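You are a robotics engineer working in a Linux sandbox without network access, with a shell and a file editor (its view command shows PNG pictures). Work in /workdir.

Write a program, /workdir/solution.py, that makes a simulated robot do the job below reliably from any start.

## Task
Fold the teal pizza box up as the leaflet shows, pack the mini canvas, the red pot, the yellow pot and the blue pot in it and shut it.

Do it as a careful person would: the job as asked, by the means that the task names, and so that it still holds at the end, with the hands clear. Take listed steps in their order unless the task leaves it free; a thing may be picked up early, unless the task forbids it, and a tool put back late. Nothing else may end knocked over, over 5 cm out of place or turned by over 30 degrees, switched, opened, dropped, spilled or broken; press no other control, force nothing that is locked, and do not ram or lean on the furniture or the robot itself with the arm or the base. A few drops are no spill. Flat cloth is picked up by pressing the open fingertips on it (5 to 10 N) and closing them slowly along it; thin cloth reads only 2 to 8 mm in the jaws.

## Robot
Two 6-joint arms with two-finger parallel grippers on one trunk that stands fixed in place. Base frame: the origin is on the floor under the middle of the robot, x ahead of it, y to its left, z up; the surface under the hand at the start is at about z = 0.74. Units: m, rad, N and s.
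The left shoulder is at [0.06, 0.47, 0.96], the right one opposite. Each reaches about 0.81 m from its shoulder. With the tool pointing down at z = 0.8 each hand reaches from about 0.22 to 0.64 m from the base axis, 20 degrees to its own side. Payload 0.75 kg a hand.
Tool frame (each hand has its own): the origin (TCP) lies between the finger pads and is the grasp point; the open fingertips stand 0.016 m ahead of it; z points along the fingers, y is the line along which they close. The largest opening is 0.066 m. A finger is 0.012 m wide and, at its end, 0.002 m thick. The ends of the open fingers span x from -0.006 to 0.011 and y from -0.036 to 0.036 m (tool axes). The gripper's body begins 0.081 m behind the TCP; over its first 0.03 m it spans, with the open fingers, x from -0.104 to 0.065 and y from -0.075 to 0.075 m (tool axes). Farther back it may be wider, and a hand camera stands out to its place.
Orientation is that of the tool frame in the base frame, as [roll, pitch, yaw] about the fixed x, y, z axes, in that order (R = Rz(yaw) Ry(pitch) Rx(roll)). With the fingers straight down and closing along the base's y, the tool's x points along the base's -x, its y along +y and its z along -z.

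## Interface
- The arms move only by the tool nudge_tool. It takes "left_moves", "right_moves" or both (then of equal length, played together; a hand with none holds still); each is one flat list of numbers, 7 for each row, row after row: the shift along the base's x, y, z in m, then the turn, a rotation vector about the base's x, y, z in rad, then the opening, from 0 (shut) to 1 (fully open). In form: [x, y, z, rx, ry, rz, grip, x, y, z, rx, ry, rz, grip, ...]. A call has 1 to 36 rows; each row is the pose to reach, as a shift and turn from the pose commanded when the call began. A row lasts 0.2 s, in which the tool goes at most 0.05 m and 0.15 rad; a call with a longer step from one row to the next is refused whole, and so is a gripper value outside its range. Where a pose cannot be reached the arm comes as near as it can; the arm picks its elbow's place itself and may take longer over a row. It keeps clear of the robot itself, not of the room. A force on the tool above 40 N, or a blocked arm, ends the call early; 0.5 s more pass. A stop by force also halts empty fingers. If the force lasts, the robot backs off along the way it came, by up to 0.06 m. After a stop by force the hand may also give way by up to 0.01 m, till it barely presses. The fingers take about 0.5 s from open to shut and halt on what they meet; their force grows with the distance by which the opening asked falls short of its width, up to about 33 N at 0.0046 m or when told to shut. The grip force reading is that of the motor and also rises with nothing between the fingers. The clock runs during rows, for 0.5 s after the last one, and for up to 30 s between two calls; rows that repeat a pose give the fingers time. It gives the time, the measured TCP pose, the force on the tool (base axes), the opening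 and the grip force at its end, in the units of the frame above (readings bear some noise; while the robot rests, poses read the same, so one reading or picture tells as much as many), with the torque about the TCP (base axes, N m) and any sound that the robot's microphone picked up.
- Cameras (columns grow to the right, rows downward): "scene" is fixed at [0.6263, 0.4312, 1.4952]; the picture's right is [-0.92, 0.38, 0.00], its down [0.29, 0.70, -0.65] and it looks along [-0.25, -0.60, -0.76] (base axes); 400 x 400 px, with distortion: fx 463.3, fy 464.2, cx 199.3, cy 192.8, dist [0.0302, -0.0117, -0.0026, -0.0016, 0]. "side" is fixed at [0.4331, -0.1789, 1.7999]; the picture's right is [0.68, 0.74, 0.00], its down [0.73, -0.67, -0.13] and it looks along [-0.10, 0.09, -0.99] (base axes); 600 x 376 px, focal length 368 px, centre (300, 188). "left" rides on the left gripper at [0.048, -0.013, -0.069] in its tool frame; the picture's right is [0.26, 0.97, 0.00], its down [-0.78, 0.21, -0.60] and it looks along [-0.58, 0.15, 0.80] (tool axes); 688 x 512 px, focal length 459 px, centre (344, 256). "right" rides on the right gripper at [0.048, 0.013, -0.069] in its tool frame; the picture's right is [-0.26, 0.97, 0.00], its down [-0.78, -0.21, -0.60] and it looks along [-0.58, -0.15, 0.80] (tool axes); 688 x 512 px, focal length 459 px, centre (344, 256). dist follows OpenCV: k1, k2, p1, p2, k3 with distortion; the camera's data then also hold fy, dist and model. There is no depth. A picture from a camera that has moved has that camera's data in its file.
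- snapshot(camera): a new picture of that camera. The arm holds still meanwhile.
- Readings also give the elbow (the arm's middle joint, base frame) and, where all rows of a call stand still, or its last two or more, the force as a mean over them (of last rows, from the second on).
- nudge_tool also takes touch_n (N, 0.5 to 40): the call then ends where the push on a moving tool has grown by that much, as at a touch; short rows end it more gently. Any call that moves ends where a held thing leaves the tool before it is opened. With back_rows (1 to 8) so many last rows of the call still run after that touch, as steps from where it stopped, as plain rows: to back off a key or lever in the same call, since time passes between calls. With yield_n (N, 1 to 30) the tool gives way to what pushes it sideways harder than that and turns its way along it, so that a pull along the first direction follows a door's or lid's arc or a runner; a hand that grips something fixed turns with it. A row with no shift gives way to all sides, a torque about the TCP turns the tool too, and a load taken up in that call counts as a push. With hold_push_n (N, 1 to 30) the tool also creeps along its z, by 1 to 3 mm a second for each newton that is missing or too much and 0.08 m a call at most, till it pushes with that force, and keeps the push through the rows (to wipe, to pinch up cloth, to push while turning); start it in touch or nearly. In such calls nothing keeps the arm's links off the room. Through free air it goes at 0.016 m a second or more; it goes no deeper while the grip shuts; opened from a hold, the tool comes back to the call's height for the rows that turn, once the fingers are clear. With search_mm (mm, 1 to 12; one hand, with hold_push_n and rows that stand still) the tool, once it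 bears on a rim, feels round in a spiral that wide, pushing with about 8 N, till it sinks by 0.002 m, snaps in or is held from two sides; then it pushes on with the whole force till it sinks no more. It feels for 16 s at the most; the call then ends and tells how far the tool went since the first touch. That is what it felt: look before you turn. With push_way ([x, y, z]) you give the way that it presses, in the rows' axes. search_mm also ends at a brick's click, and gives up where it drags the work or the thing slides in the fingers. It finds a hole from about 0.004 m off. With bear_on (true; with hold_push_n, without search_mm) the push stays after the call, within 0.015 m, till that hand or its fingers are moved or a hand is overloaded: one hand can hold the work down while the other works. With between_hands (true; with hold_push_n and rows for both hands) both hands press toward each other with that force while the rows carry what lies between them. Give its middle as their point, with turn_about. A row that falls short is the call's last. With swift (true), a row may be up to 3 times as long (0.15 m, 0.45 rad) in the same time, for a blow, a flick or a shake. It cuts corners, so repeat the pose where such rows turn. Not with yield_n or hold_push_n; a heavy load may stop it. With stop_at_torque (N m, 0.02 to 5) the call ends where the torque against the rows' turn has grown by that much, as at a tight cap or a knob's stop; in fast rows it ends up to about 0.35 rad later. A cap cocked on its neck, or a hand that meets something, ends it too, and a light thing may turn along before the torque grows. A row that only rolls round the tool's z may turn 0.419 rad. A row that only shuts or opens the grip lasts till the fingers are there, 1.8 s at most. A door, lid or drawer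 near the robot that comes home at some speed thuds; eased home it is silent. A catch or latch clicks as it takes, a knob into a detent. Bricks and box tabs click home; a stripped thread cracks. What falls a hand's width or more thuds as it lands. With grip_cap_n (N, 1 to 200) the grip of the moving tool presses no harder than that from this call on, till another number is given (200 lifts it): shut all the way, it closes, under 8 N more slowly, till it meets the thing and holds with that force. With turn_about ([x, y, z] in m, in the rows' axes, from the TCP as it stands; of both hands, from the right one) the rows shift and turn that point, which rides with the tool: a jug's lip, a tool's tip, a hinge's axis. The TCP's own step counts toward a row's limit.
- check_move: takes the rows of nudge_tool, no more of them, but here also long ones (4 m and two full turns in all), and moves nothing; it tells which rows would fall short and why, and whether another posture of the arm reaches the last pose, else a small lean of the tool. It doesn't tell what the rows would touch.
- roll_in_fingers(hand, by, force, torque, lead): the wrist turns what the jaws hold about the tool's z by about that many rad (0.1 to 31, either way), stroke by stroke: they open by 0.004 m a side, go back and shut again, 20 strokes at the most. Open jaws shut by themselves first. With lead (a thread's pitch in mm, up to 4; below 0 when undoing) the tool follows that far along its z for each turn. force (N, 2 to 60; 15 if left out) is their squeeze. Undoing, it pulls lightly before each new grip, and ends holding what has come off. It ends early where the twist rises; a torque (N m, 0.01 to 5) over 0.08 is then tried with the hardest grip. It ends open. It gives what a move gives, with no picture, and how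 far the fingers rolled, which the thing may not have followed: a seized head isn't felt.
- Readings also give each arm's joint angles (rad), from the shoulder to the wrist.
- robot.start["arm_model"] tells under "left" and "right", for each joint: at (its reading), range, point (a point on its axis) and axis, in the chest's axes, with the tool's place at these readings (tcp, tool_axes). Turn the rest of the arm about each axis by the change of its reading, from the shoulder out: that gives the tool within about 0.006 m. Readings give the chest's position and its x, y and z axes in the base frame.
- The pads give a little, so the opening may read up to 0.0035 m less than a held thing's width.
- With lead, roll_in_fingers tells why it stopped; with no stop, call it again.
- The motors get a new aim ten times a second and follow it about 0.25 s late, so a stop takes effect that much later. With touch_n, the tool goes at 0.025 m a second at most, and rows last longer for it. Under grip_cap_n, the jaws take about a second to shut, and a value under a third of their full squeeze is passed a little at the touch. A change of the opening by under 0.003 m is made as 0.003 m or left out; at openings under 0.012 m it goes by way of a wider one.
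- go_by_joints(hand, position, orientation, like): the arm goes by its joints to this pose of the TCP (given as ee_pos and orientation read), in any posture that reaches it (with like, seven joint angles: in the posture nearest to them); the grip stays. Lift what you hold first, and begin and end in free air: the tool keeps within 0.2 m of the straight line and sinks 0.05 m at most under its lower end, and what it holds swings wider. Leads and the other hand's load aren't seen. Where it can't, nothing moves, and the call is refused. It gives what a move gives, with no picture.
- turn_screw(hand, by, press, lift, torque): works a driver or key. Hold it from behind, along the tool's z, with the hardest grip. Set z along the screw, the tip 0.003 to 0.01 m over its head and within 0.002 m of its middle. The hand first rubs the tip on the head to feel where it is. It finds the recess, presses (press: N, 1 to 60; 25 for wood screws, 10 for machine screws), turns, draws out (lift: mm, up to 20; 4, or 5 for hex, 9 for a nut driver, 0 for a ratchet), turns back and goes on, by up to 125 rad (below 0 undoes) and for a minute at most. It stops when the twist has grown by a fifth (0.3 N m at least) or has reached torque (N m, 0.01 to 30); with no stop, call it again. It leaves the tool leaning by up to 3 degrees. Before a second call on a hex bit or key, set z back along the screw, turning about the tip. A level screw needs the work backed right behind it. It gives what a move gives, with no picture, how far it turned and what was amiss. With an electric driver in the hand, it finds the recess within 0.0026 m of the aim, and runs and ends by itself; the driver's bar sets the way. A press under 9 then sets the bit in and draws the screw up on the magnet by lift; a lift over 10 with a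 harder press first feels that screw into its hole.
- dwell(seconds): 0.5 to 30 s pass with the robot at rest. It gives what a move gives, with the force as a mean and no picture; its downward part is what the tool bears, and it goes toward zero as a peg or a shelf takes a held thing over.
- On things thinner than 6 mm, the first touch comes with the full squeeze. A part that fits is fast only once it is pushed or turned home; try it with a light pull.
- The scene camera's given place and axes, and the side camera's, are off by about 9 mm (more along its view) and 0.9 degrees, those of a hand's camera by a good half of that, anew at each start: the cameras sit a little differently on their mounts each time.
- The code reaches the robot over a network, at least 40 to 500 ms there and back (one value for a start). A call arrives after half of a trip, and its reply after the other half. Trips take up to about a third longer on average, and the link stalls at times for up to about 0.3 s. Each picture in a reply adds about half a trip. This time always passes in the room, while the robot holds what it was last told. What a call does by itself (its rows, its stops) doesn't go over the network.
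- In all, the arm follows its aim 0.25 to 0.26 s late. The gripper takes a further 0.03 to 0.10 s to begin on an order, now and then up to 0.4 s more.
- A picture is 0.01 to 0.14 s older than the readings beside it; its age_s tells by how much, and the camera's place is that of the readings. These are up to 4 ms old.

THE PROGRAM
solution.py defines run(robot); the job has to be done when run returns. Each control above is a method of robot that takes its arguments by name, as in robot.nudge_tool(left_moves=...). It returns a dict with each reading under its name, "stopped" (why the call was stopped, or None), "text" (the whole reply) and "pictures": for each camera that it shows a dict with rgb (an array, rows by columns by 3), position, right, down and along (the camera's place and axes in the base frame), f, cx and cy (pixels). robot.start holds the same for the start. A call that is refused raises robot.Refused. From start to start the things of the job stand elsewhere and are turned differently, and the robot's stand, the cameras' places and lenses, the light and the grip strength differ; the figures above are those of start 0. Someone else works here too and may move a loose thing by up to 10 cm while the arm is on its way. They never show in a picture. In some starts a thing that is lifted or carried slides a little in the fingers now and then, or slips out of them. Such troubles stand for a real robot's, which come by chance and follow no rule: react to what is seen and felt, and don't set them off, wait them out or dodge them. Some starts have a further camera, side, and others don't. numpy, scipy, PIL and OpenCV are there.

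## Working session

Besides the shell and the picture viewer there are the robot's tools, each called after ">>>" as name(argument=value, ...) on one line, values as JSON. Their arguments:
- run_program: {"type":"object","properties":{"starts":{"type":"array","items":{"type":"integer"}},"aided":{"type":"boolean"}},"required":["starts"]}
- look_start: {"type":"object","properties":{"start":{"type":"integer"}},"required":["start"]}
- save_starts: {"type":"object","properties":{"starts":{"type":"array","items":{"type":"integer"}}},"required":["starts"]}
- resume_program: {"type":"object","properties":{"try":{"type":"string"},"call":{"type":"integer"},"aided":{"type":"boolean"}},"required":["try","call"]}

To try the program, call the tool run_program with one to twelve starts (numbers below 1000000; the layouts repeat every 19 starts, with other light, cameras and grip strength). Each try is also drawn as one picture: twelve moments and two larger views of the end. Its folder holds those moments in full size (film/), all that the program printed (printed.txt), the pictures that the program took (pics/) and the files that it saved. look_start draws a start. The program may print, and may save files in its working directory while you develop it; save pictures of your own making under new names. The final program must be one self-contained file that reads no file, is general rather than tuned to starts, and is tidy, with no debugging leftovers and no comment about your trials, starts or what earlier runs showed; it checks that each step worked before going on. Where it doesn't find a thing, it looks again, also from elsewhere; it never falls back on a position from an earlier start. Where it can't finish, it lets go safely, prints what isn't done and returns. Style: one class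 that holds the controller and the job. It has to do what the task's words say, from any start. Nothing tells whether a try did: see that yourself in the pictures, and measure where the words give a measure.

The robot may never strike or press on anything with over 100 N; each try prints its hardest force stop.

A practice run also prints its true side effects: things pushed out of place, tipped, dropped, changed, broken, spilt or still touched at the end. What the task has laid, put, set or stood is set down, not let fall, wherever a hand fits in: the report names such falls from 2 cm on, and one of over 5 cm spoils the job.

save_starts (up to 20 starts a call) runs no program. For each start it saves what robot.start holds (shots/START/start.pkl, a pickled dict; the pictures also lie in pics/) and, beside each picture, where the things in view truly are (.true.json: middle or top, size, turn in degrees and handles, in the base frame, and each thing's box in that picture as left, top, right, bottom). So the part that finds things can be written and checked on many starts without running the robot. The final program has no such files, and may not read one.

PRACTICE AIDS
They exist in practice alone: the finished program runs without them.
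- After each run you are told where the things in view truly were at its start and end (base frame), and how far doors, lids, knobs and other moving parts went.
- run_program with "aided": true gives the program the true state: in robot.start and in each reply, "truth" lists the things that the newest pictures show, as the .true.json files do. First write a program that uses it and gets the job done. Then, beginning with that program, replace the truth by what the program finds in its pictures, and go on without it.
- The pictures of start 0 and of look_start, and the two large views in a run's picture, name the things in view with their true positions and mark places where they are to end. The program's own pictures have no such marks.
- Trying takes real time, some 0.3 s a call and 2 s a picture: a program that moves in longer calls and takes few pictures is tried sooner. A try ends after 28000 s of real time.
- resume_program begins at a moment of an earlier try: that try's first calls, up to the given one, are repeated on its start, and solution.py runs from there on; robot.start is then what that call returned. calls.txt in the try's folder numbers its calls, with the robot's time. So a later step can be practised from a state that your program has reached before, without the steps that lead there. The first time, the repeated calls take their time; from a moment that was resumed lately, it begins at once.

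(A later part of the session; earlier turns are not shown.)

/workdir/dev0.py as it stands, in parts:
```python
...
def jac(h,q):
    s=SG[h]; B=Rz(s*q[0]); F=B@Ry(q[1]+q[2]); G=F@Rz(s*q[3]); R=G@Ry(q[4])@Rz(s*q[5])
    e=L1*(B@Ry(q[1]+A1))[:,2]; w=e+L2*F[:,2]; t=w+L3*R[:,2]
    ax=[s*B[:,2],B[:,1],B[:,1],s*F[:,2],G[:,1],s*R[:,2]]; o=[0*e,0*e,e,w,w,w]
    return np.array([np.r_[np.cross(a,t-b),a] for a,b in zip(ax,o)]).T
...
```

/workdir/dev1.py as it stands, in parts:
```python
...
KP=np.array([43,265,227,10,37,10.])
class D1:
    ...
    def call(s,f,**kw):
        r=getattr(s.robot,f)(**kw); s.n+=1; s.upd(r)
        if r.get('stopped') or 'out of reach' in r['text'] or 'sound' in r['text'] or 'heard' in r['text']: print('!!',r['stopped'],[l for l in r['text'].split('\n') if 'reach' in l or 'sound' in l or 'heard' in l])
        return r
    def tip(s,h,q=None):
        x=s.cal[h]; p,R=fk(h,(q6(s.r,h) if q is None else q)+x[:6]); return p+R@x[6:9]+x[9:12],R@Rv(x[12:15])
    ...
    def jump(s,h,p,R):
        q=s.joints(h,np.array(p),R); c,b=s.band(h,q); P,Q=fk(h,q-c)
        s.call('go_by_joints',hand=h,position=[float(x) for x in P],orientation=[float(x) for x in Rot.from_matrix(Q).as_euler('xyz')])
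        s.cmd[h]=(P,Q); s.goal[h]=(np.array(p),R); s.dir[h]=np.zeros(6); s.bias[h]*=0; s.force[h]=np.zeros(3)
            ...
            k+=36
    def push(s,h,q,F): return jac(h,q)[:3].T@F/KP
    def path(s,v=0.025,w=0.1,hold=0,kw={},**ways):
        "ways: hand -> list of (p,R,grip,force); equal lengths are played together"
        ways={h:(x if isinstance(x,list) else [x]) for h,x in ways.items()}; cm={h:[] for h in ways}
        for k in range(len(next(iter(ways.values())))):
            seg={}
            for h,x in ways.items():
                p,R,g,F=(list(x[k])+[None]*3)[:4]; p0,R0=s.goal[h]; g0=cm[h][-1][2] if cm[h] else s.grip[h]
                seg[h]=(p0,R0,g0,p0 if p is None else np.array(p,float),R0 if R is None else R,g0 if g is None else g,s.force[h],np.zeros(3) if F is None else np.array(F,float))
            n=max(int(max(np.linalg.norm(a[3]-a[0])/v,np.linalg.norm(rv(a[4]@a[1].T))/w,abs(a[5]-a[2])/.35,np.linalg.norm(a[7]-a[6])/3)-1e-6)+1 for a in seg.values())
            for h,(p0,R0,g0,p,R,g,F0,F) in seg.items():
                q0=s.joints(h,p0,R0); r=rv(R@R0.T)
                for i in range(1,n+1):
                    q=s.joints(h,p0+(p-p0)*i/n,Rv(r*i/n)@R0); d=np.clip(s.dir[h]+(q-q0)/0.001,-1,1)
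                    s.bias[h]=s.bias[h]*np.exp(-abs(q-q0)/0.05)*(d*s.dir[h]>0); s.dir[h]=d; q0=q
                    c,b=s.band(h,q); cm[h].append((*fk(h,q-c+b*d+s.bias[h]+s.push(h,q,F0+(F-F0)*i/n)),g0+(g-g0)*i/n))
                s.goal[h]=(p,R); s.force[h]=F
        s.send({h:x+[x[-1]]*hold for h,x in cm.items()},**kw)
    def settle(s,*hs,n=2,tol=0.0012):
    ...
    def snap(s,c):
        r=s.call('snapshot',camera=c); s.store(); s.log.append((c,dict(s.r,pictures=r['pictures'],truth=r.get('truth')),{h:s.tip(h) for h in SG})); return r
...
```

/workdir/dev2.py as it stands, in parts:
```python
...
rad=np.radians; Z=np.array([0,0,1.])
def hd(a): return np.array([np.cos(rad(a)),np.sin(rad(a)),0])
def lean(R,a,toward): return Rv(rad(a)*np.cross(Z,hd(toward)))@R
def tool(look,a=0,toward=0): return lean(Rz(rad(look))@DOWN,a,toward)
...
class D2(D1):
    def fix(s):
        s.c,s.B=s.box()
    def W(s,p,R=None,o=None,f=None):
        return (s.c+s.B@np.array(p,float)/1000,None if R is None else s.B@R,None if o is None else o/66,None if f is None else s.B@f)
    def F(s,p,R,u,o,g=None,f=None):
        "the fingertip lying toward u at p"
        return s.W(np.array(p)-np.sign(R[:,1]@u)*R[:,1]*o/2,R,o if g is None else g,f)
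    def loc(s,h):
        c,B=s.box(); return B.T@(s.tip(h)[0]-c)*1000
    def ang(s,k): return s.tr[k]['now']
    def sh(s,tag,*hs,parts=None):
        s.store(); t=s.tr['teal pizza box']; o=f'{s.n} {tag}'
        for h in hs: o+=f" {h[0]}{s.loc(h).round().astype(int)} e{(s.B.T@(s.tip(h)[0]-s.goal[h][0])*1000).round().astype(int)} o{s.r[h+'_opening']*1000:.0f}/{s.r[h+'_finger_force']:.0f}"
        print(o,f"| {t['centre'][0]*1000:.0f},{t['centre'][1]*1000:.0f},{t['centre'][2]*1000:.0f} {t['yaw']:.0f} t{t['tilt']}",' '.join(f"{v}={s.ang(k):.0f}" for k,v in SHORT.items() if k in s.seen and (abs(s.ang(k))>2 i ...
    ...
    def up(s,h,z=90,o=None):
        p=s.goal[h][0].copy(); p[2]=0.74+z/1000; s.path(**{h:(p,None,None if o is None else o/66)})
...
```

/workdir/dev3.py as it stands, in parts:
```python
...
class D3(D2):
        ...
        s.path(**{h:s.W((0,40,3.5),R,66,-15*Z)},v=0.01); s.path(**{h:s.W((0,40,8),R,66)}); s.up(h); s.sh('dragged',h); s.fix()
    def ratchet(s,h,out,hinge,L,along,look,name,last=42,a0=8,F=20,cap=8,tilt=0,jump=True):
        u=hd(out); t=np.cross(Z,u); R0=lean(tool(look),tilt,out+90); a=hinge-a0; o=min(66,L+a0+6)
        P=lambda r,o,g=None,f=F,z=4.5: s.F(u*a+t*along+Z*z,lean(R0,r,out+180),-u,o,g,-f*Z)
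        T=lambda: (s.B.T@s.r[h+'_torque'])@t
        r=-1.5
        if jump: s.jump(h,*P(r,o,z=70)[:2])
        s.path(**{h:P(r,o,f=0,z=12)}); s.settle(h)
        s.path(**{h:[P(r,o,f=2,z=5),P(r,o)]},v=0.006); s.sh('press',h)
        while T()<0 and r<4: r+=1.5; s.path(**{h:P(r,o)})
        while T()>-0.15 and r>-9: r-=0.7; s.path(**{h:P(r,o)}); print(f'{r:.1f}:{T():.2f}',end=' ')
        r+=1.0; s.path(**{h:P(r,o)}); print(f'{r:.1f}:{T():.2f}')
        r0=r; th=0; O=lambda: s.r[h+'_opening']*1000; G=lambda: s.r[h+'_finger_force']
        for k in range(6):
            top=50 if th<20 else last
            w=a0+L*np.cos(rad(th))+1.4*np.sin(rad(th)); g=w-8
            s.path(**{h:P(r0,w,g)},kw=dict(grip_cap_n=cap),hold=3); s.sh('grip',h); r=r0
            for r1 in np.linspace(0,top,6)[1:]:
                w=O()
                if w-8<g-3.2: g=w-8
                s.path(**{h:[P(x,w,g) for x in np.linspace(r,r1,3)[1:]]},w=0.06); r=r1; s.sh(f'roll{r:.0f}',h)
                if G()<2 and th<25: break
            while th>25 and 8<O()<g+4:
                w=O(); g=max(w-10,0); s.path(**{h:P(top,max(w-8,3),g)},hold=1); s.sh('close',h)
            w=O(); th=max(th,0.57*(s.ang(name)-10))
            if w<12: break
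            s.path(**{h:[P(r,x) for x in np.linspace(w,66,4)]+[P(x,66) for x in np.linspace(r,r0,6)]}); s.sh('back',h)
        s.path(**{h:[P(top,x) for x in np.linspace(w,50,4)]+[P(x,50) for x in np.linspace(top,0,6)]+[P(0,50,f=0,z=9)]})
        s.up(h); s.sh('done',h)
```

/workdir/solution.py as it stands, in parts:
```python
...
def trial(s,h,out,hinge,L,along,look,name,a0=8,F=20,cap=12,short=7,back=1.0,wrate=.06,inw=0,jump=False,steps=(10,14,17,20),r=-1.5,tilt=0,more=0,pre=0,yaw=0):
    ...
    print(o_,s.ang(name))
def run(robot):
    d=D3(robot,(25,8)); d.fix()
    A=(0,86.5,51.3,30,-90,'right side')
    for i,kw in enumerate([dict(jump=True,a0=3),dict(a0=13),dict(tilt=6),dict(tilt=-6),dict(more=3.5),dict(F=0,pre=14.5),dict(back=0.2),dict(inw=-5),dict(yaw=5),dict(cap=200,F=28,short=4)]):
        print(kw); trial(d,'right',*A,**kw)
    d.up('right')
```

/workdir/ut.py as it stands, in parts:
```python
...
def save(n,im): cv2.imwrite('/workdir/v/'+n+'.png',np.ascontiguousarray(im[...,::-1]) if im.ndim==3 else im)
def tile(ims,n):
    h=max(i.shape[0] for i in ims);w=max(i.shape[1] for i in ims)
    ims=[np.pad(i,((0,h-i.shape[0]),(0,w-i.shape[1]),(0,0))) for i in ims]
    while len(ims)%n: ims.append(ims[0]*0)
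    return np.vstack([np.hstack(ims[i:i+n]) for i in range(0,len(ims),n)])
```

```bash
cd /workdir; python3 - <<'E'
s=open('solution.py').read()
a=s.index("def run(robot)")
s=s[:a]+'''def run(robot):
    d=D3(robot); d.fix()
    p=np.array(d.tr['yellow pot']['centre']); R=tool(-30)
    d.jump('left',p+[0,0,.06],R)
    for k in range(2):
        d.path(left=(p+[0,0,-.004],R,1)); d.path(left=(None,None,0),kw=dict(grip_cap_n=8),hold=5)
        for z in (10,20,30,50):
            d.path(left=(p+[0,0,z/1000-.004],R)); print(z,d.tr['yellow pot']['centre'],d.tip('left')[0],d.r['left_opening'])
        d.path(left=(p+[0,0,-.003],R)); d.path(left=(None,None,1),hold=2); p=np.array(d.tr['yellow pot']['centre'])
    d.up('left',200)
    A=(0,86.5,51.3,20,-90,'right side')
    for i,kw in enumerate([dict(jump=True),dict(more=3.5),dict(F=0,pre=14.5),dict(back=0.2),dict(cap=200,F=28,short=4)]):
        print(kw); trial(d,'right',*A,**kw)
    d.up('right')
'''
open('solution.py','w').write(s)
E
```

```text
(no output)
```

>>> run_program(starts=[17], aided=true)

```text
start 17: the program ran to its end; ended at 107 s after 87 calls; force stops 0; side effects: none; picture: runs/030_start17/film.png
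truly, at the start (base frame, m): teal pizza box middle [0.408, -0.032, 0.741], turned 177.0 degrees; mini canvas middle [0.551, 0.341, 0.749], turned -136.0 degrees; teal pizza box inside top [0.408, -0.034, 0.743], turned 177.0 degrees; red pot middle [0.433, 0.311, 0.75], turned -96.0 degrees; yellow pot middle [0.379, 0.222, 0.75], turned -60.0 degrees; blue pot middle [0.285, 0.218, 0.75], turned -122.0 degrees; teal pizza box right side middle [0.296, -0.026, 0.741], turned to 0.0 degrees (shut 90.0, open 0.0); teal pizza box right back ear middle [0.289, -0.142, 0.741], turned to 0.0 degrees (shut 90.0, open 0.0); teal pizza box right front ear middle [0.303, 0.091, 0.741], turned to -0.0 degrees (shut 90.0, open 0.0); teal pizza box back wall middle [0.401, -0.15, 0.741], turned to -0.0 degrees (shut 90.0, open 0.0); teal pizza box front wall middle [0.415, 0.085, 0.741], turned to -0.0 degrees (shut 90.0, open 0.0); teal pizza box wall top middle [0.416, 0.113, 0.741], turned to -0.0 degrees (shut 90.0, open 0.0); teal pizza box inner wall middle [0.418, 0.142, 0.741], turned to 0.0 degrees (shut 90.0, open 0.0); teal pizza box right lid wing middle [0.292, -0.259, 0.741], turned to 0.0 degrees (shut 90.0, open 0.0); teal pizza box left side middle [0.52, -0.039, 0.741], turned to 0.0 degrees (shut 90.0, open 0.0); teal pizza box lid middle [0.394, -0.261, 0.741], turned to 0.0 degrees (shut 90.0, open 0.0)
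truly, at the end (base frame, m): teal pizza box middle [0.387, -0.035, 0.742], turned -180.0 degrees; mini canvas middle [0.551, 0.341, 0.749], turned -136.0 degrees; teal pizza box inside top [0.387, -0.037, 0.743], turned -180.0 degrees; red pot middle [0.433, 0.311, 0.75], turned -96.0 degrees; yellow pot middle [0.381, 0.225, 0.75], turned -59.0 degrees; blue pot middle [0.285, 0.218, 0.75], turned -122.0 degrees; teal pizza box right side middle [0.275, -0.035, 0.744], turned to 5.6 degrees (shut 90.0, open 0.0); teal pizza box right back ear middle [0.275, -0.152, 0.744], turned to 0.2 degrees (shut 90.0, open 0.0); teal pizza box right front ear middle [0.275, 0.082, 0.744], turned to 0.2 degrees (shut 90.0, open 0.0); teal pizza box back wall middle [0.387, -0.152, 0.742], turned to -0.0 degrees (shut 90.0, open 0.0); teal pizza box front wall middle [0.387, 0.082, 0.742], turned to 0.1 degrees (shut 90.0, open 0.0); teal pizza box wall top middle [0.386, 0.111, 0.742], turned to -0.0 degrees (shut 90.0, open 0.0); teal pizza box inner wall middle [0.386, 0.14, 0.742], turned to -0.0 degrees (shut 90.0, open 0.0); teal pizza box right lid wing middle [0.285, -0.268, 0.742], turned to 0.1 degrees (shut 90.0, open 0.0); teal pizza box left side middle [0.499, -0.035, 0.742], turned to 0.1 degrees (shut 90.0, open 0.0); teal pizza box lid middle [0.387, -0.264, 0.741], turned to 0.0 degrees (shut 90.0, open 0.0)
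truly, parts that move: teal pizza box right side turns from 90 (shut) to 0 (open) degrees: 0 at the start, -0.1 to 23.2 on the way, 5.6 at the end; teal pizza box right back ear turns from 90 (shut) to 0 (open) degrees: 0 at the start, 0 to 0.2 on the way, 0.2 at the end; teal pizza box right front ear turns from 90 (shut) to 0 (open) degrees: -0 at the start, -0 to 0.2 on the way, 0.2 at the end; teal pizza box back wall turns from 90 (shut) to 0 (open) degrees: -0 at the start, -0 to 0.2 on the way, -0 at the end; teal pizza box front wall turns from 90 (shut) to 0 (open) degrees: -0 at the start, -0 to 0.2 on the way, 0.1 at the end; teal pizza box wall top turns from 90 (shut) to 0 (open) degrees: -0 at the start, -0 to -0 on the way, -0 at the end; teal pizza box inner wall turns from 90 (shut) to 0 (open) degrees: 0 at the start, 0 to 0 on the way, -0 at the end; teal pizza box right lid wing turns from 90 (shut) to 0 (open) degrees: 0 at the start, 0 to 0.1 on the way, 0.1 at the end
10 [0.379, 0.224, 0.759] [0.3773 0.2236 0.7547] 0.0397
20 [0.38, 0.223, 0.77] [0.3786 0.2227 0.7655] 0.0397
30 [0.381, 0.223, 0.78] [0.3794 0.2225 0.7758] 0.0397
50 [0.381, 0.224, 0.8] [0.3797 0.2231 0.7963] 0.0397
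10 [0.379, 0.226, 0.76] [0.3757 0.2258 0.7533] 0.0397
20 [0.382, 0.224, 0.771] [0.3787 0.2239 0.7647] 0.0397
30 [0.382, 0.224, 0.782] [0.3795 0.2238 0.7751] 0.0397
50 [0.382, 0.225, 0.802] [0.3792 0.2246 0.7959] 0.0397
{'jump': True}
r0 -2.6 [in79 g12 T0.56 A0.2 dz1.3][in79 g10 T0.81 A9.8 dz0.3][in78 g0 T0.55 A0.1] -0.0
{'more': 3.5}
r0 -2.6 [in79 g12 T0.67 A0.2 dz0.2][in78 g11 T0.75 A10.1 dz0.5][in79 g0 T0.45 A0.1] -0.0
{'F': 0, 'pre': 14.5}
r0 -1.2 [in77 g11 T0.67 A0.4 dz0.4][in76 g10 T0.71 A12.0 dz1.2][in77 g11 T0.73 A17.0 dz0.7][in78 g10 T0.64 A20.0 dz0.7][in77 g0 T0.34 A4.0] 3.6
{'back': 0.2}
r0 -3.4 [in78 g12 T0.64 A3.7 dz-3.0][in78 g10 T0.71 A13.5 dz-3.2][in78 g11 T0.47 A17.5 dz-3.0][in78 g11 T0.77 A20.2 dz-2.7][in78 g11 T0.77 A23.1 dz-2.2] 4.9
{'cap': 200, 'F': 28, 'short': 4}
r0 -2.6 [in78 g9 T0.83 A5.1 dz-3.5][in78 g7 T0.85 A14.6 dz-3.7][in77 g7 T0.91 A18.0 dz-3.7][in77 g7 T0.89 A20.9 dz-3.2][in78 g6 T0.88 A23.2 dz-4.1] 5.6
```

```bash
cd /workdir
python3 - <<'E'
s=open('dev1.py').read()
s=s.replace("def push(s,h,q,F): return jac(h,q)[:3].T@F/KP","def push(s,h,q,F): return jac(h,q)[:len(F)].T@F/KP")
s=s.replace("s.force[h],np.zeros(3) if F is None else np.array(F,float))","np.r_[s.force[h],0,0,0][:6],np.zeros(6) if F is None else np.r_[F,0,0,0][:6])")
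open('dev1.py','w').write(s)
s=open('dev2.py').read()
s=s.replace("None if f is None else s.B@f)","None if f is None else (np.reshape(f,(-1,3))@s.B.T).ravel())")
open('dev2.py','w').write(s)
E
cat > solution.py <<'E'
import sys; sys.path.insert(0,'/workdir')
from dev3 import *
def trial(s,h,out,hinge,L,along,look,name,a0=8,F=20,cap=12,short=7,back=1.0,wrate=.06,inw=0,jump=False,steps=(10,14,17,20),r=-1.5,tilt=0,more=0,pre=0,yaw=0,dwell=0,twice=0,tq=0,lat=0):
    s.fix(); u=hd(out); t=np.cross(Z,u); R0=lean(tool(look+yaw),tilt,out+90); a=hinge-a0; o=min(66,L+a0+6); z0=4.5+4.8*abs(np.sin(rad(tilt)))
    def P(r,o,g=None,f=F,z=z0-pre,e=0,k=0,l=0):
        R=lean(R0,r,out+180); Fv=-f*Z-e*u+l*t; arm=-np.sign(R[:,1]@u)*R[:,1]*o/2000+R[:,2]*0.014
        return s.F(u*a+t*along+Z*z,R,-u,o,g,np.r_[Fv,k*np.cross(arm,Fv)])
    T=lambda: (s.B.T@s.r[h+'_torque'])@t
    def st():
        p,R=s.tip(h); y=s.B.T@R[:,1]; y*=np.sign(y@u); w=s.r[h+'_opening']*1000; c=s.loc(h); Fm=s.B.T@s.r[h+'_wrist_force']
        return f"[in{(c-y*w/2)@u:.0f} g{s.r[h+'_finger_force']:.0f} T{T():.2f} A{s.ang(name):.1f}"+(f" w{w:.1f} d{np.degrees(np.arcsin(y[2]))-s.ang(name):.1f}]" if s.r[h+'_finger_force']>2 else ']')
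    if jump: s.jump(h,*P(r,o,z=70)[:2])
    s.path(**{h:P(r,o,f=0,z=12)}); s.settle(h)
    s.path(**{h:[P(r,o,f=min(F,2),z=z0+.5),P(r,o)]},v=0.006)
    while T()<0 and r<4: r+=1.5; s.path(**{h:P(r,o)})
    while T()>-0.15 and r>-9: r-=0.7; s.path(**{h:P(r,o)})
    r+=back; s.path(**{h:P(r,o)}); w=L+a0; o_=f'r0 {r:.1f} '
    s.path(**{h:P(r,w,w-short,e=inw)},kw=dict(grip_cap_n=cap),hold=3); o_+=st()
    if twice:
        s.path(**{h:[P(r+7,w,w-short),P(r+2.5,w,w-short),P(r+2.5,w+4),P(r-.4,w+4)]},hold=1); o_+=st()
        s.path(**{h:P(r-.4,w,w-short,e=inw)},hold=3); o_+=st()
    for x in steps:
        short+=more; s.path(**{h:P(r+x,w,w-short,e=inw,k=tq,l=lat)},w=wrate); o_+=st()
        if dwell and x==10: s.call('dwell',seconds=dwell); o_+=st()
        if s.r[h+'_finger_force']<2 or s.ang(name)>16.5: break
    s.path(**{h:[P(x,w,w-short) for x in np.linspace(r+x,r,4)]}); s.path(**{h:P(0,66,f=0,z=14)})
    print(o_,s.ang(name),s.c[:2])
def run(robot):
    d=D3(robot); d.fix(); d.jump('left',np.array([.35,.3,.95]),tool(0))
    A=(0,86.5,51.3,20,-90,'right side')
    for i,kw in enumerate([dict(jump=True,dwell=12),dict(tq=1),dict(F=12,cap=6),dict(back=0.2),dict(lat=8),dict(lat=-8),dict(twice=1)]):
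        print(kw); trial(d,'right',*A,**kw)
    d.up('right')
E
```

```text
(no output)
```

>>> run_program(starts=[17], aided=true)

```text
start 17: the program ran to its end; ended at 123 s after 94 calls; force stops 0; side effects: none; picture: runs/031_start17/film.png
truly, at the start (base frame, m): teal pizza box middle [0.408, -0.032, 0.741], turned 177.0 degrees; mini canvas middle [0.551, 0.341, 0.749], turned -136.0 degrees; teal pizza box inside top [0.408, -0.034, 0.743], turned 177.0 degrees; red pot middle [0.433, 0.311, 0.75], turned -96.0 degrees; yellow pot middle [0.379, 0.222, 0.75], turned -60.0 degrees; blue pot middle [0.285, 0.218, 0.75], turned -122.0 degrees; teal pizza box right side middle [0.296, -0.026, 0.741], turned to 0.0 degrees (shut 90.0, open 0.0); teal pizza box right back ear middle [0.289, -0.142, 0.741], turned to 0.0 degrees (shut 90.0, open 0.0); teal pizza box right front ear middle [0.303, 0.091, 0.741], turned to -0.0 degrees (shut 90.0, open 0.0); teal pizza box back wall middle [0.401, -0.15, 0.741], turned to -0.0 degrees (shut 90.0, open 0.0); teal pizza box front wall middle [0.415, 0.085, 0.741], turned to -0.0 degrees (shut 90.0, open 0.0); teal pizza box wall top middle [0.416, 0.113, 0.741], turned to -0.0 degrees (shut 90.0, open 0.0); teal pizza box inner wall middle [0.418, 0.142, 0.741], turned to 0.0 degrees (shut 90.0, open 0.0); teal pizza box right lid wing middle [0.292, -0.259, 0.741], turned to 0.0 degrees (shut 90.0, open 0.0); teal pizza box left side middle [0.52, -0.039, 0.741], turned to 0.0 degrees (shut 90.0, open 0.0); teal pizza box lid middle [0.394, -0.261, 0.741], turned to 0.0 degrees (shut 90.0, open 0.0)
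truly, at the end (base frame, m): teal pizza box middle [0.402, -0.043, 0.741], turned -177.0 degrees; mini canvas middle [0.551, 0.341, 0.749], turned -136.0 degrees; teal pizza box inside top [0.402, -0.044, 0.743], turned -177.0 degrees; red pot middle [0.433, 0.311, 0.75], turned -96.0 degrees; yellow pot middle [0.379, 0.222, 0.75], turned -60.0 degrees; blue pot middle [0.285, 0.218, 0.75], turned -122.0 degrees; teal pizza box right side middle [0.29, -0.048, 0.744], turned to 6.0 degrees (shut 90.0, open 0.0); teal pizza box right back ear middle [0.296, -0.165, 0.744], turned to 0.2 degrees (shut 90.0, open 0.0); teal pizza box right front ear middle [0.285, 0.069, 0.744], turned to 0.2 degrees (shut 90.0, open 0.0); teal pizza box back wall middle [0.407, -0.16, 0.741], turned to -0.0 degrees (shut 90.0, open 0.0); teal pizza box front wall middle [0.396, 0.074, 0.742], turned to 0.2 degrees (shut 90.0, open 0.0); teal pizza box wall top middle [0.395, 0.103, 0.742], turned to -0.1 degrees (shut 90.0, open 0.0); teal pizza box right lid wing middle [0.311, -0.28, 0.742], turned to 0.1 degrees (shut 90.0, open 0.0); teal pizza box inner wall middle [0.394, 0.132, 0.742], turned to -0.0 degrees (shut 90.0, open 0.0); teal pizza box left side middle [0.514, -0.037, 0.742], turned to 0.2 degrees (shut 90.0, open 0.0); teal pizza box lid middle [0.413, -0.272, 0.741], turned to 0.0 degrees (shut 90.0, open 0.0)
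truly, parts that move: teal pizza box right side turns from 90 (shut) to 0 (open) degrees: 0 at the start, -0.1 to 19.9 on the way, 6 at the end; teal pizza box right back ear turns from 90 (shut) to 0 (open) degrees: 0 at the start, 0 to 0.2 on the way, 0.2 at the end; teal pizza box right front ear turns from 90 (shut) to 0 (open) degrees: -0 at the start, -0 to 0.3 on the way, 0.2 at the end; teal pizza box back wall turns from 90 (shut) to 0 (open) degrees: -0 at the start, -0 to 0.2 on the way, -0 at the end; teal pizza box front wall turns from 90 (shut) to 0 (open) degrees: -0 at the start, -0 to 0.8 on the way, 0.2 at the end; teal pizza box wall top turns from 90 (shut) to 0 (open) degrees: -0 at the start, -0.1 to -0 on the way, -0.1 at the end; teal pizza box inner wall turns from 90 (shut) to 0 (open) degrees: 0 at the start, 0 to 0 on the way, -0 at the end; teal pizza box right lid wing turns from 90 (shut) to 0 (open) degrees: 0 at the start, 0 to 0.1 on the way, 0.1 at the end
{'jump': True, 'dwell': 12}
r0 -2.6 [in78 g11 T0.58 A0.1 w59.0 d-2.4][in78 g10 T0.75 A9.5 w58.6 d-3.4][in78 g10 T0.70 A9.6 w58.4 d-3.3][in79 g12 T0.76 A12.9 w58.1 d-3.6][in78 g0 T0.50 A0.1] -0.0 [ 0.408 -0.032]
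{'tq': 1}
r0 -2.6 [in80 g11 T0.52 A0.2 w57.3 d-2.4][in79 g10 T0.83 A11.3 w57.0 d-3.7][in79 g12 T0.71 A14.5 w56.6 d-3.5][in80 g0 T0.50 A0.1] -0.1 [ 0.401 -0.035]
{'F': 12, 'cap': 6}
r0 -2.6 [in79 g12 T0.22 A0.3 w57.4 d-2.5][in79 g5 T0.63 A10.1 w57.3 d-3.4][in78 g0 T0.38 A0.1] -0.1 [ 0.395 -0.037]
{'back': 0.2}
r0 -3.4 [in80 g10 T0.68 A0.2 w58.1 d-2.9][in79 g10 T0.78 A9.7 w57.8 d-4.0][in78 g12 T0.82 A13.4 w57.4 d-4.4][in78 g11 T0.83 A15.9 w57.4 d-4.5][in78 g10 T0.77 A18.6 w57.3 d-4.5] 3.2 [ 0.392 -0.037]
{'lat': 8}
r0 -2.6 [in80 g10 T0.65 A3.3 w57.4 d-5.8][in80 g9 T0.64 A11.7 w55.7 d-6.8][in80 g8 T0.73 A15.2 w55.5 d-7.3][in81 g7 T0.69 A17.7 w55.0 d-7.4] 3.3 [ 0.392 -0.038]
{'lat': -8}
r0 -2.6 [in79 g11 T0.67 A3.4 w57.8 d-5.5][in81 g12 T0.60 A13.9 w56.2 d-6.5][in79 g11 T0.90 A18.2 w55.8 d-7.1] 3.9 [ 0.401 -0.043]
{'twice': 1}
r0 -2.6 [in81 g12 T0.48 A4.1 w56.0 d-6.0][in80 g1 T0.30 A5.9][in81 g11 T0.63 A6.0 w55.8 d-8.4][in81 g10 T0.69 A16.1 w55.4 d-9.6][in80 g10 T0.75 A19.9 w55.0 d-10.0] 6.0 [ 0.401 -0.041]
```

```bash
cd /workdir
python3 - <<'E'
s=open('dev3.py').read()
a=s.index("    def ratchet"); 
s=s[:a]+'''    def ratchet(s,h,out,hinge,L,along,look,name,tops=(50,42,42),a0=8,F=20,cap=11,tilt=0,jump=True,clamp=True):
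        u=hd(out); t=np.cross(Z,u); R0=lean(tool(look),tilt,out+90); a=hinge-a0; o=min(66,L+a0+6); r0=-2.5
        def P(r,o,g=None,f=F,z=4.5):
            R=lean(R0,r,out+180); Fv=-f*Z; arm=-np.sign(R[:,1]@u)*R[:,1]*o/2000+R[:,2]*0.014
            return s.F(u*a+t*along+Z*z,R,-u,o,g,np.r_[Fv,np.clip((r-r0-1.5)/4,0,1)*np.cross(arm,Fv)])
        T=lambda: (s.B.T@s.r[h+'_torque'])@t
        O=lambda: s.r[h+'_opening']*1000; G=lambda: s.r[h+'_finger_force']
        r=-1.5; r0=9
        if jump: s.jump(h,*P(r,o,z=70)[:2])
        s.path(**{h:P(r,o,f=0,z=12)}); s.settle(h)
        s.path(**{h:[P(r,o,f=2,z=5),P(r,o)]},v=0.006); s.sh('press',h)
        while T()<0 and r<4: r+=1.5; s.path(**{h:P(r,o)})
        while T()>-0.15 and r>-9: r-=0.7; s.path(**{h:P(r,o)})
        r0=r+0.4; w=L+a0; g=w-8; print('r0',r0)
        s.path(**{h:[P(r0,o),P(r0,w,g)]},kw=dict(grip_cap_n=cap),hold=3); s.sh('grip',h)
        s.path(**{h:[P(r0+8,w,g),P(r0+3,w,g),P(r0+3,w+4),P(r0,w+4)]},hold=1); s.sh('first',h); th=2
        for top in tops:
            w=a0+L*np.cos(rad(th))+1.4*np.sin(rad(th)); g=w-8
            s.path(**{h:P(r0,w,g)},hold=3); s.sh('grip',h); r=r0
            for r1 in np.linspace(0,top,4)[1:]:
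                w=O()
                if w-8<g-3.2: g=w-8
                s.path(**{h:[P(x,w,g) for x in np.linspace(r,r1,4)[1:]]},w=0.06); r=r1; s.sh(f'roll{r:.0f}',h)
                if G()<2 and th<25: break
            while th>25 and 8<O()<g+4:
                w=O(); g=max(w-10,0); s.path(**{h:P(top,max(w-8,3),g)},hold=1); s.sh('close',h)
            w=O(); th=max(th,0.57*(s.ang(name)-10))
            if w<12: break
            s.path(**{h:[P(r,x) for x in np.linspace(w,66,4)]+[P(x,66) for x in np.linspace(r,r0,6)]}); s.sh('back',h)
        else: top=r0; w=66
        s.path(**{h:[P(top,x) for x in np.linspace(w,max(w,50),4)]+[P(x,max(w,50)) for x in np.linspace(top,0,6)]+[P(0,max(w,50),f=0,z=9)]})
        s.up(h); s.sh('done',h)
'''
open('dev3.py','w').write(s)
E
cat > solution.py <<'E'
import sys; sys.path.insert(0,'/workdir')
from dev3 import *
def run(robot):
    d=D3(robot,(25,8)); d.fix()
    d.ratchet('right',0,86.5,51.3,30,-90,'right side'); d.fix()
    d.snap('scene')
    d.ratchet('right',180,86.5,51.3,-50,-90,'left side'); d.fix()
    d.snap('scene')
E
```

```text
(no output)
```

>>> resume_program(try="025_start17", call=8, aided=true)

```text
start 17: the program ran to its end; ended at 93 s after 45 calls; force stops 1, the hardest at 44 N; side effects: none; picture: runs/032_start17/film.png
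truly, at the start (base frame, m): teal pizza box middle [0.408, -0.032, 0.741], turned 177.0 degrees; mini canvas middle [0.551, 0.341, 0.749], turned -136.0 degrees; teal pizza box inside top [0.408, -0.034, 0.743], turned 177.0 degrees; red pot middle [0.433, 0.311, 0.75], turned -96.0 degrees; yellow pot middle [0.379, 0.222, 0.75], turned -60.0 degrees; blue pot middle [0.285, 0.218, 0.75], turned -122.0 degrees; teal pizza box right side middle [0.296, -0.026, 0.741], turned to 0.0 degrees (shut 90.0, open 0.0); teal pizza box right back ear middle [0.289, -0.142, 0.741], turned to 0.0 degrees (shut 90.0, open 0.0); teal pizza box right front ear middle [0.303, 0.091, 0.741], turned to -0.0 degrees (shut 90.0, open 0.0); teal pizza box back wall middle [0.401, -0.15, 0.741], turned to -0.0 degrees (shut 90.0, open 0.0); teal pizza box front wall middle [0.415, 0.085, 0.741], turned to -0.0 degrees (shut 90.0, open 0.0); teal pizza box wall top middle [0.416, 0.113, 0.741], turned to -0.0 degrees (shut 90.0, open 0.0); teal pizza box inner wall middle [0.418, 0.142, 0.741], turned to 0.0 degrees (shut 90.0, open 0.0); teal pizza box right lid wing middle [0.292, -0.259, 0.741], turned to 0.0 degrees (shut 90.0, open 0.0); teal pizza box left side middle [0.52, -0.039, 0.741], turned to 0.0 degrees (shut 90.0, open 0.0); teal pizza box lid middle [0.394, -0.261, 0.741], turned to 0.0 degrees (shut 90.0, open 0.0)
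truly, at the end (base frame, m): teal pizza box middle [0.386, -0.065, 0.741], turned 173.0 degrees; mini canvas middle [0.551, 0.341, 0.749], turned -136.0 degrees; teal pizza box inside top [0.386, -0.066, 0.743], turned 173.0 degrees; red pot middle [0.433, 0.311, 0.75], turned -96.0 degrees; yellow pot middle [0.379, 0.222, 0.75], turned -60.0 degrees; blue pot middle [0.285, 0.218, 0.75], turned -122.0 degrees; teal pizza box left side middle [0.495, -0.077, 0.753], turned to 25.6 degrees (shut 90.0, open 0.0); teal pizza box left back ear middle [0.482, -0.193, 0.753], turned to 0.1 degrees (shut 90.0, open 0.0); teal pizza box back wall middle [0.373, -0.181, 0.741], turned to 0.0 degrees (shut 90.0, open 0.0); teal pizza box left front ear middle [0.509, 0.039, 0.753], turned to 0.2 degrees (shut 90.0, open 0.0); teal pizza box left lid wing middle [0.461, -0.307, 0.742], turned to 0.0 degrees (shut 90.0, open 0.0); teal pizza box front wall middle [0.4, 0.052, 0.742], turned to 0.6 degrees (shut 90.0, open 0.0); teal pizza box wall top middle [0.403, 0.081, 0.742], turned to -0.1 degrees (shut 90.0, open 0.0); teal pizza box lid middle [0.36, -0.292, 0.741], turned to -0.0 degrees (shut 90.0, open 0.0); teal pizza box right side middle [0.276, -0.052, 0.746], turned to 10.9 degrees (shut 90.0, open 0.0); teal pizza box right back ear middle [0.262, -0.168, 0.747], turned to 0.4 degrees (shut 90.0, open 0.0)
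truly, parts that move: teal pizza box right side turns from 90 (shut) to 0 (open) degrees: 0 at the start, 0 to 51.8 on the way, 10.9 at the end; teal pizza box right back ear turns from 90 (shut) to 0 (open) degrees: 0 at the start, 0 to 0.5 on the way, 0.4 at the end; teal pizza box right front ear turns from 90 (shut) to 0 (open) degrees: -0 at the start, -0 to 0.1 on the way, 0.1 at the end; teal pizza box back wall turns from 90 (shut) to 0 (open) degrees: -0 at the start, -0 to 0.2 on the way, 0 at the end; teal pizza box front wall turns from 90 (shut) to 0 (open) degrees: -0 at the start, -0 to 0.6 on the way, 0.6 at the end; teal pizza box wall top turns from 90 (shut) to 0 (open) degrees: -0 at the start, -0.1 to -0 on the way, -0.1 at the end; teal pizza box inner wall turns from 90 (shut) to 0 (open) degrees: 0 at the start, 0 to 0 on the way, 0 at the end; teal pizza box right lid wing turns from 90 (shut) to 0 (open) degrees: 0 at the start, 0 to 0.1 on the way, 0.1 at the end
 t0 
r0 -3.2000000000000006
15 grip r[107  31   4] e[1 2 1] o58/9 | 387,-67,741 178 t0 
16 first r[111  31   3] e[2 1 1] o63/1 | 387,-67,741 178 t0 
17 grip r[108  32   3] e[4 2 0] o58/9 | 385,-67,741 178 t0 
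18 roll17 r[105  32  12] e[3 3 0] o57/9 | 385,-67,741 178 t0 Rs=22
19 roll33 r[99 34 17] e[ 1  3 -3] o51/0 | 385,-66,741 178 t0 Rs=6
20 back r[112  32   3] e[3 1 1] o66/1 | 387,-66,741 178 t0 Rs=6
21 grip r[108  32   3] e[4 1 0] o57/8 | 385,-66,741 178 t0 Rs=7
22 roll14 r[105  32  12] e[3 1 0] o56/9 | 385,-66,741 178 t0 Rs=26
23 roll28 r[103  33  17] e[ 3  1 -1] o54/8 | 385,-65,741 178 t0 Rs=39
24 roll42 r[100  32  21] e[ 3  1 -2] o53/10 | 386,-65,741 179 t0 Rs=52
!! stopped in row 2 (right hand): the force on the tool passed its limit at 44 N (the readings are from after the stop); the commanded pose is now the measured one []
25 back r[102  32  25] e[-7  2 22] o62/0 | 386,-65,741 179 t0 Rs=22
26 grip r[104  29   6] e[ 0 -1  3] o48/1 | 386,-65,742 179 t0 
27 roll14 r[104  30  10] e[ 5  0 -1] o40/0 | 386,-65,741 179 t0 Rs=10
28 back r[118  30   4] e[1 0 1] o66/0 | 395,-67,741 178 t0 Rs=10
30 done r[112  27  96] e[-5 -3  6] o66/0 | 395,-67,741 178 t0 Rs=10
34 press r[-110   51    2] e[ 1  1 -1] o66/0 | 395,-67,741 178 t0 Rs=10
r0 -1.8000000000000003
36 grip r[-107   51    2] e[ 2  1 -2] o60/9 | 395,-67,741 178 t0 Rs=10
37 first r[-109   51    1] e[ 2  1 -2] o63/0 | 394,-67,741 178 t0 Rs=10
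38 grip r[-107   52    1] e[ 1  2 -2] o60/9 | 395,-67,741 178 t0 Rs=10
39 roll17 r[-103   52   10] e[ 6  2 -3] o50/0 | 394,-67,741 178 t0 Rs=10 Ls=2
40 back r[-112   51    2] e[ 3  2 -1] o65/0 | 392,-67,741 178 t0 Rs=10 Ls=2
41 grip r[-109   52    2] e[ 0  2 -2] o58/9 | 394,-67,741 178 t0 Rs=10 Ls=2
42 roll14 r[-106   51   10] e[ 2  2 -2] o57/9 | 394,-67,741 178 t0 Rs=10 Ls=20
43 roll28 r[-105   51   15] e[ 3  3 -3] o54/7 | 392,-66,741 176 t0 Rs=11 Ls=33
44 roll42 r[-105   51   18] e[ 3  5 -4] o48/9 | 388,-65,741 175 t0 Rs=11 Ls=43
45 back r[-121   48    1] e[ 2  2 -2] o66/0 | 386,-65,741 175 t0 Rs=11 Ls=16
46 grip r[-112   49    1] e[ 4  3 -2] o49/2 | 388,-65,741 175 t0 Rs=11 Ls=16
47 roll14 r[-110   46    8] e[ 2  2 -2] o46/9 | 389,-65,741 174 t0 Rs=11 Ls=32
48 roll28 r[-108   48   14] e[ 3  3 -1] o45/9 | 387,-64,741 174 t0 Rs=11 Ls=45
49 roll42 r[-103   47   17] e[ 5  3 -2] o45/9 | 387,-64,741 173 t0 Rs=11 Ls=59
50 back r[-121   43    2] e[ 4  1 -2] o66/0 | 386,-64,741 173 t0 Rs=11 Ls=26
52 done r[-124   40   88] e[ 1 -1 -2] o66/0 | 386,-65,741 173 t0 Rs=11 Ls=26
```

```bash
cd /workdir; cat > solution.py <<'E'
import sys; sys.path.insert(0,'/workdir')
from dev3 import *
def run(robot):
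    s=D3(robot,(32,17)); h='right'
    s.c=np.array([.387,-.067,.74]); s.B=Rz(rad(178))
    out,hinge,L,along,look=0,86.5,51.3,30,-90; F=20
    u=hd(out); t=np.cross(Z,u); R0=tool(look); a=hinge-8; r0=-3.2
    def P(r,o,g=None,f=F,z=4.5):
        R=lean(R0,r,out+180); Fv=-f*Z; arm=-np.sign(R[:,1]@u)*R[:,1]*o/2000+R[:,2]*0.014
        return s.F(u*a+t*along+Z*z,R,-u,o,g,np.r_[Fv,np.clip((r-r0-1.5)/4,0,1)*np.cross(arm,Fv)])
    s.snap('right')
    for r in (5,10,14,18,22,26,30,35):
        s.path(right=P(r,58,51.3),w=.06); p,R=s.tip(h); y=s.B.T@R[:,1]; y*=np.sign(y@u)
        print(r,f"{np.degrees(np.arcsin(y[2])):.1f} {s.ang('right side')} {s.r[h+'_opening']*1000:.1f} {s.r[h+'_finger_force']}",s.r[h+'_wrist_force'],s.r[h+'_torque']); s.snap('right')
E
```

```text
(no output)
```

>>> resume_program(try="032_start17", call=17, aided=true)

```text
start 17: the program ran to its end; ended at 34 s after 17 calls; force stops 0; side effects: kit box is still touched; picture: runs/033_start17/film.png
truly, at the start (base frame, m): teal pizza box middle [0.408, -0.032, 0.741], turned 177.0 degrees; mini canvas middle [0.551, 0.341, 0.749], turned -136.0 degrees; teal pizza box inside top [0.408, -0.034, 0.743], turned 177.0 degrees; red pot middle [0.433, 0.311, 0.75], turned -96.0 degrees; yellow pot middle [0.379, 0.222, 0.75], turned -60.0 degrees; blue pot middle [0.285, 0.218, 0.75], turned -122.0 degrees; teal pizza box right side middle [0.296, -0.026, 0.741], turned to 0.0 degrees (shut 90.0, open 0.0); teal pizza box right back ear middle [0.289, -0.142, 0.741], turned to 0.0 degrees (shut 90.0, open 0.0); teal pizza box right front ear middle [0.303, 0.091, 0.741], turned to -0.0 degrees (shut 90.0, open 0.0); teal pizza box back wall middle [0.401, -0.15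, 0.741], turned to -0.0 degrees (shut 90.0, open 0.0); teal pizza box front wall middle [0.415, 0.085, 0.741], turned to -0.0 degrees (shut 90.0, open 0.0); teal pizza box wall top middle [0.416, 0.113, 0.741], turned to -0.0 degrees (shut 90.0, open 0.0); teal pizza box inner wall middle [0.418, 0.142, 0.741], turned to 0.0 degrees (shut 90.0, open 0.0); teal pizza box right lid wing middle [0.292, -0.259, 0.741], turned to 0.0 degrees (shut 90.0, open 0.0); teal pizza box left side middle [0.52, -0.039, 0.741], turned to 0.0 degrees (shut 90.0, open 0.0); teal pizza box lid middle [0.394, -0.261, 0.741], turned to 0.0 degrees (shut 90.0, open 0.0)
truly, at the end (base frame, m): teal pizza box middle [0.385, -0.067, 0.741], turned 178.0 degrees; mini canvas middle [0.551, 0.341, 0.749], turned -136.0 degrees; teal pizza box inside top [0.385, -0.068, 0.743], turned 178.0 degrees; red pot middle [0.433, 0.311, 0.75], turned -96.0 degrees; yellow pot middle [0.379, 0.222, 0.75], turned -60.0 degrees; blue pot middle [0.285, 0.218, 0.75], turned -122.0 degrees; teal pizza box right side middle [0.273, -0.062, 0.744], turned to 5.7 degrees (shut 90.0, open 0.0); teal pizza box right back ear middle [0.269, -0.179, 0.744], turned to 0.2 degrees (shut 90.0, open 0.0); teal pizza box back wall middle [0.381, -0.184, 0.741], turned to 0.2 degrees (shut 90.0, open 0.0); teal pizza box right front ear middle [0.278, 0.055, 0.744], turned to -0.0 degrees (shut 90.0, open 0.0); teal pizza box front wall middle [0.39, 0.051, 0.742], turned to 0.2 degrees (shut 90.0, open 0.0); teal pizza box right lid wing middle [0.275, -0.295, 0.742], turned to 0.0 degrees (shut 90.0, open 0.0); teal pizza box left side middle [0.497, -0.071, 0.742], turned to 0.1 degrees (shut 90.0, open 0.0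); teal pizza box lid middle [0.377, -0.296, 0.742], turned to -0.1 degrees (shut 90.0, open 0.0); teal pizza box left back ear middle [0.493, -0.187, 0.742], turned to 0.1 degrees (shut 90.0, open 0.0); teal pizza box inner wall middle [0.392, 0.108, 0.742], turned to 0.0 degrees (shut 90.0, open 0.0)
truly, parts that move: teal pizza box right side turns from 90 (shut) to 0 (open) degrees: 0 at the start, 0 to 22.6 on the way, 5.7 at the end; teal pizza box right back ear turns from 90 (shut) to 0 (open) degrees: 0 at the start, 0 to 0.2 on the way, 0.2 at the end; teal pizza box right front ear turns from 90 (shut) to 0 (open) degrees: -0 at the start, -0 to -0 on the way, -0 at the end; teal pizza box back wall turns from 90 (shut) to 0 (open) degrees: -0 at the start, -0 to 0.2 on the way, 0.2 at the end; teal pizza box front wall turns from 90 (shut) to 0 (open) degrees: -0 at the start, -0 to 0.2 on the way, 0.2 at the end; teal pizza box wall top turns from 90 (shut) to 0 (open) degrees: -0 at the start, -0 to -0 on the way, 0 at the end; teal pizza box inner wall turns from 90 (shut) to 0 (open) degrees: 0 at the start, 0 to 0 on the way, 0 at the end; teal pizza box right lid wing turns from 90 (shut) to 0 (open) degrees: 0 at the start, 0 to 0 on the way, 0 at the end
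5 5.8 10.4 57.4 8.6 [-3.0, -5.6, 22.0] [-0.11, -0.8, 0.04]
10 10.2 15.6 57.3 8.6 [-6.3, -8.1, 22.6] [-0.04, -0.76, -0.39]
14 13.7 19.3 57.0 8.9 [-4.9, -2.9, 23.0] [-0.23, -0.71, -0.46]
18 16.9 22.6 56.6 9.5 [-8.8, -7.2, 23.4] [-0.17, -0.78, -0.53]
22 20.1 5.7 51.8 0.0 [-4.6, -3.5, 22.6] [-0.07, -0.31, -0.11]
26 23.2 5.7 51.4 0.0 [-10.2, -5.7, 23.8] [-0.05, -0.48, -0.1]
30 26.7 5.7 51.0 0.0 [-10.6, -5.4, 26.2] [-0.02, -0.46, -0.19]
35 30.8 5.7 50.7 0.0 [-12.1, -3.8, 26.4] [0.01, -0.42, -0.14]
```

```bash
cd /workdir; python3 - <<'E'
from ut import *
r=sorted(glob.glob('runs/*'))[-1]
F=[f for f in sorted(glob.glob(r+'/pics/*right.png')) if '/000' not in f]
I=[cv2.imread(f)[...,::-1] for f in F]; I=[(255*(i/255)**0.6).astype(np.uint8) for i in I]
save('a',tile([cv2.resize(I[2],(500,400))]+[cv2.resize(i[190:350,130:330],None,fx=2.5,fy=2.5,interpolation=cv2.INTER_CUBIC) for i in I[:8]],3))
E
```

```text
(no output)
```

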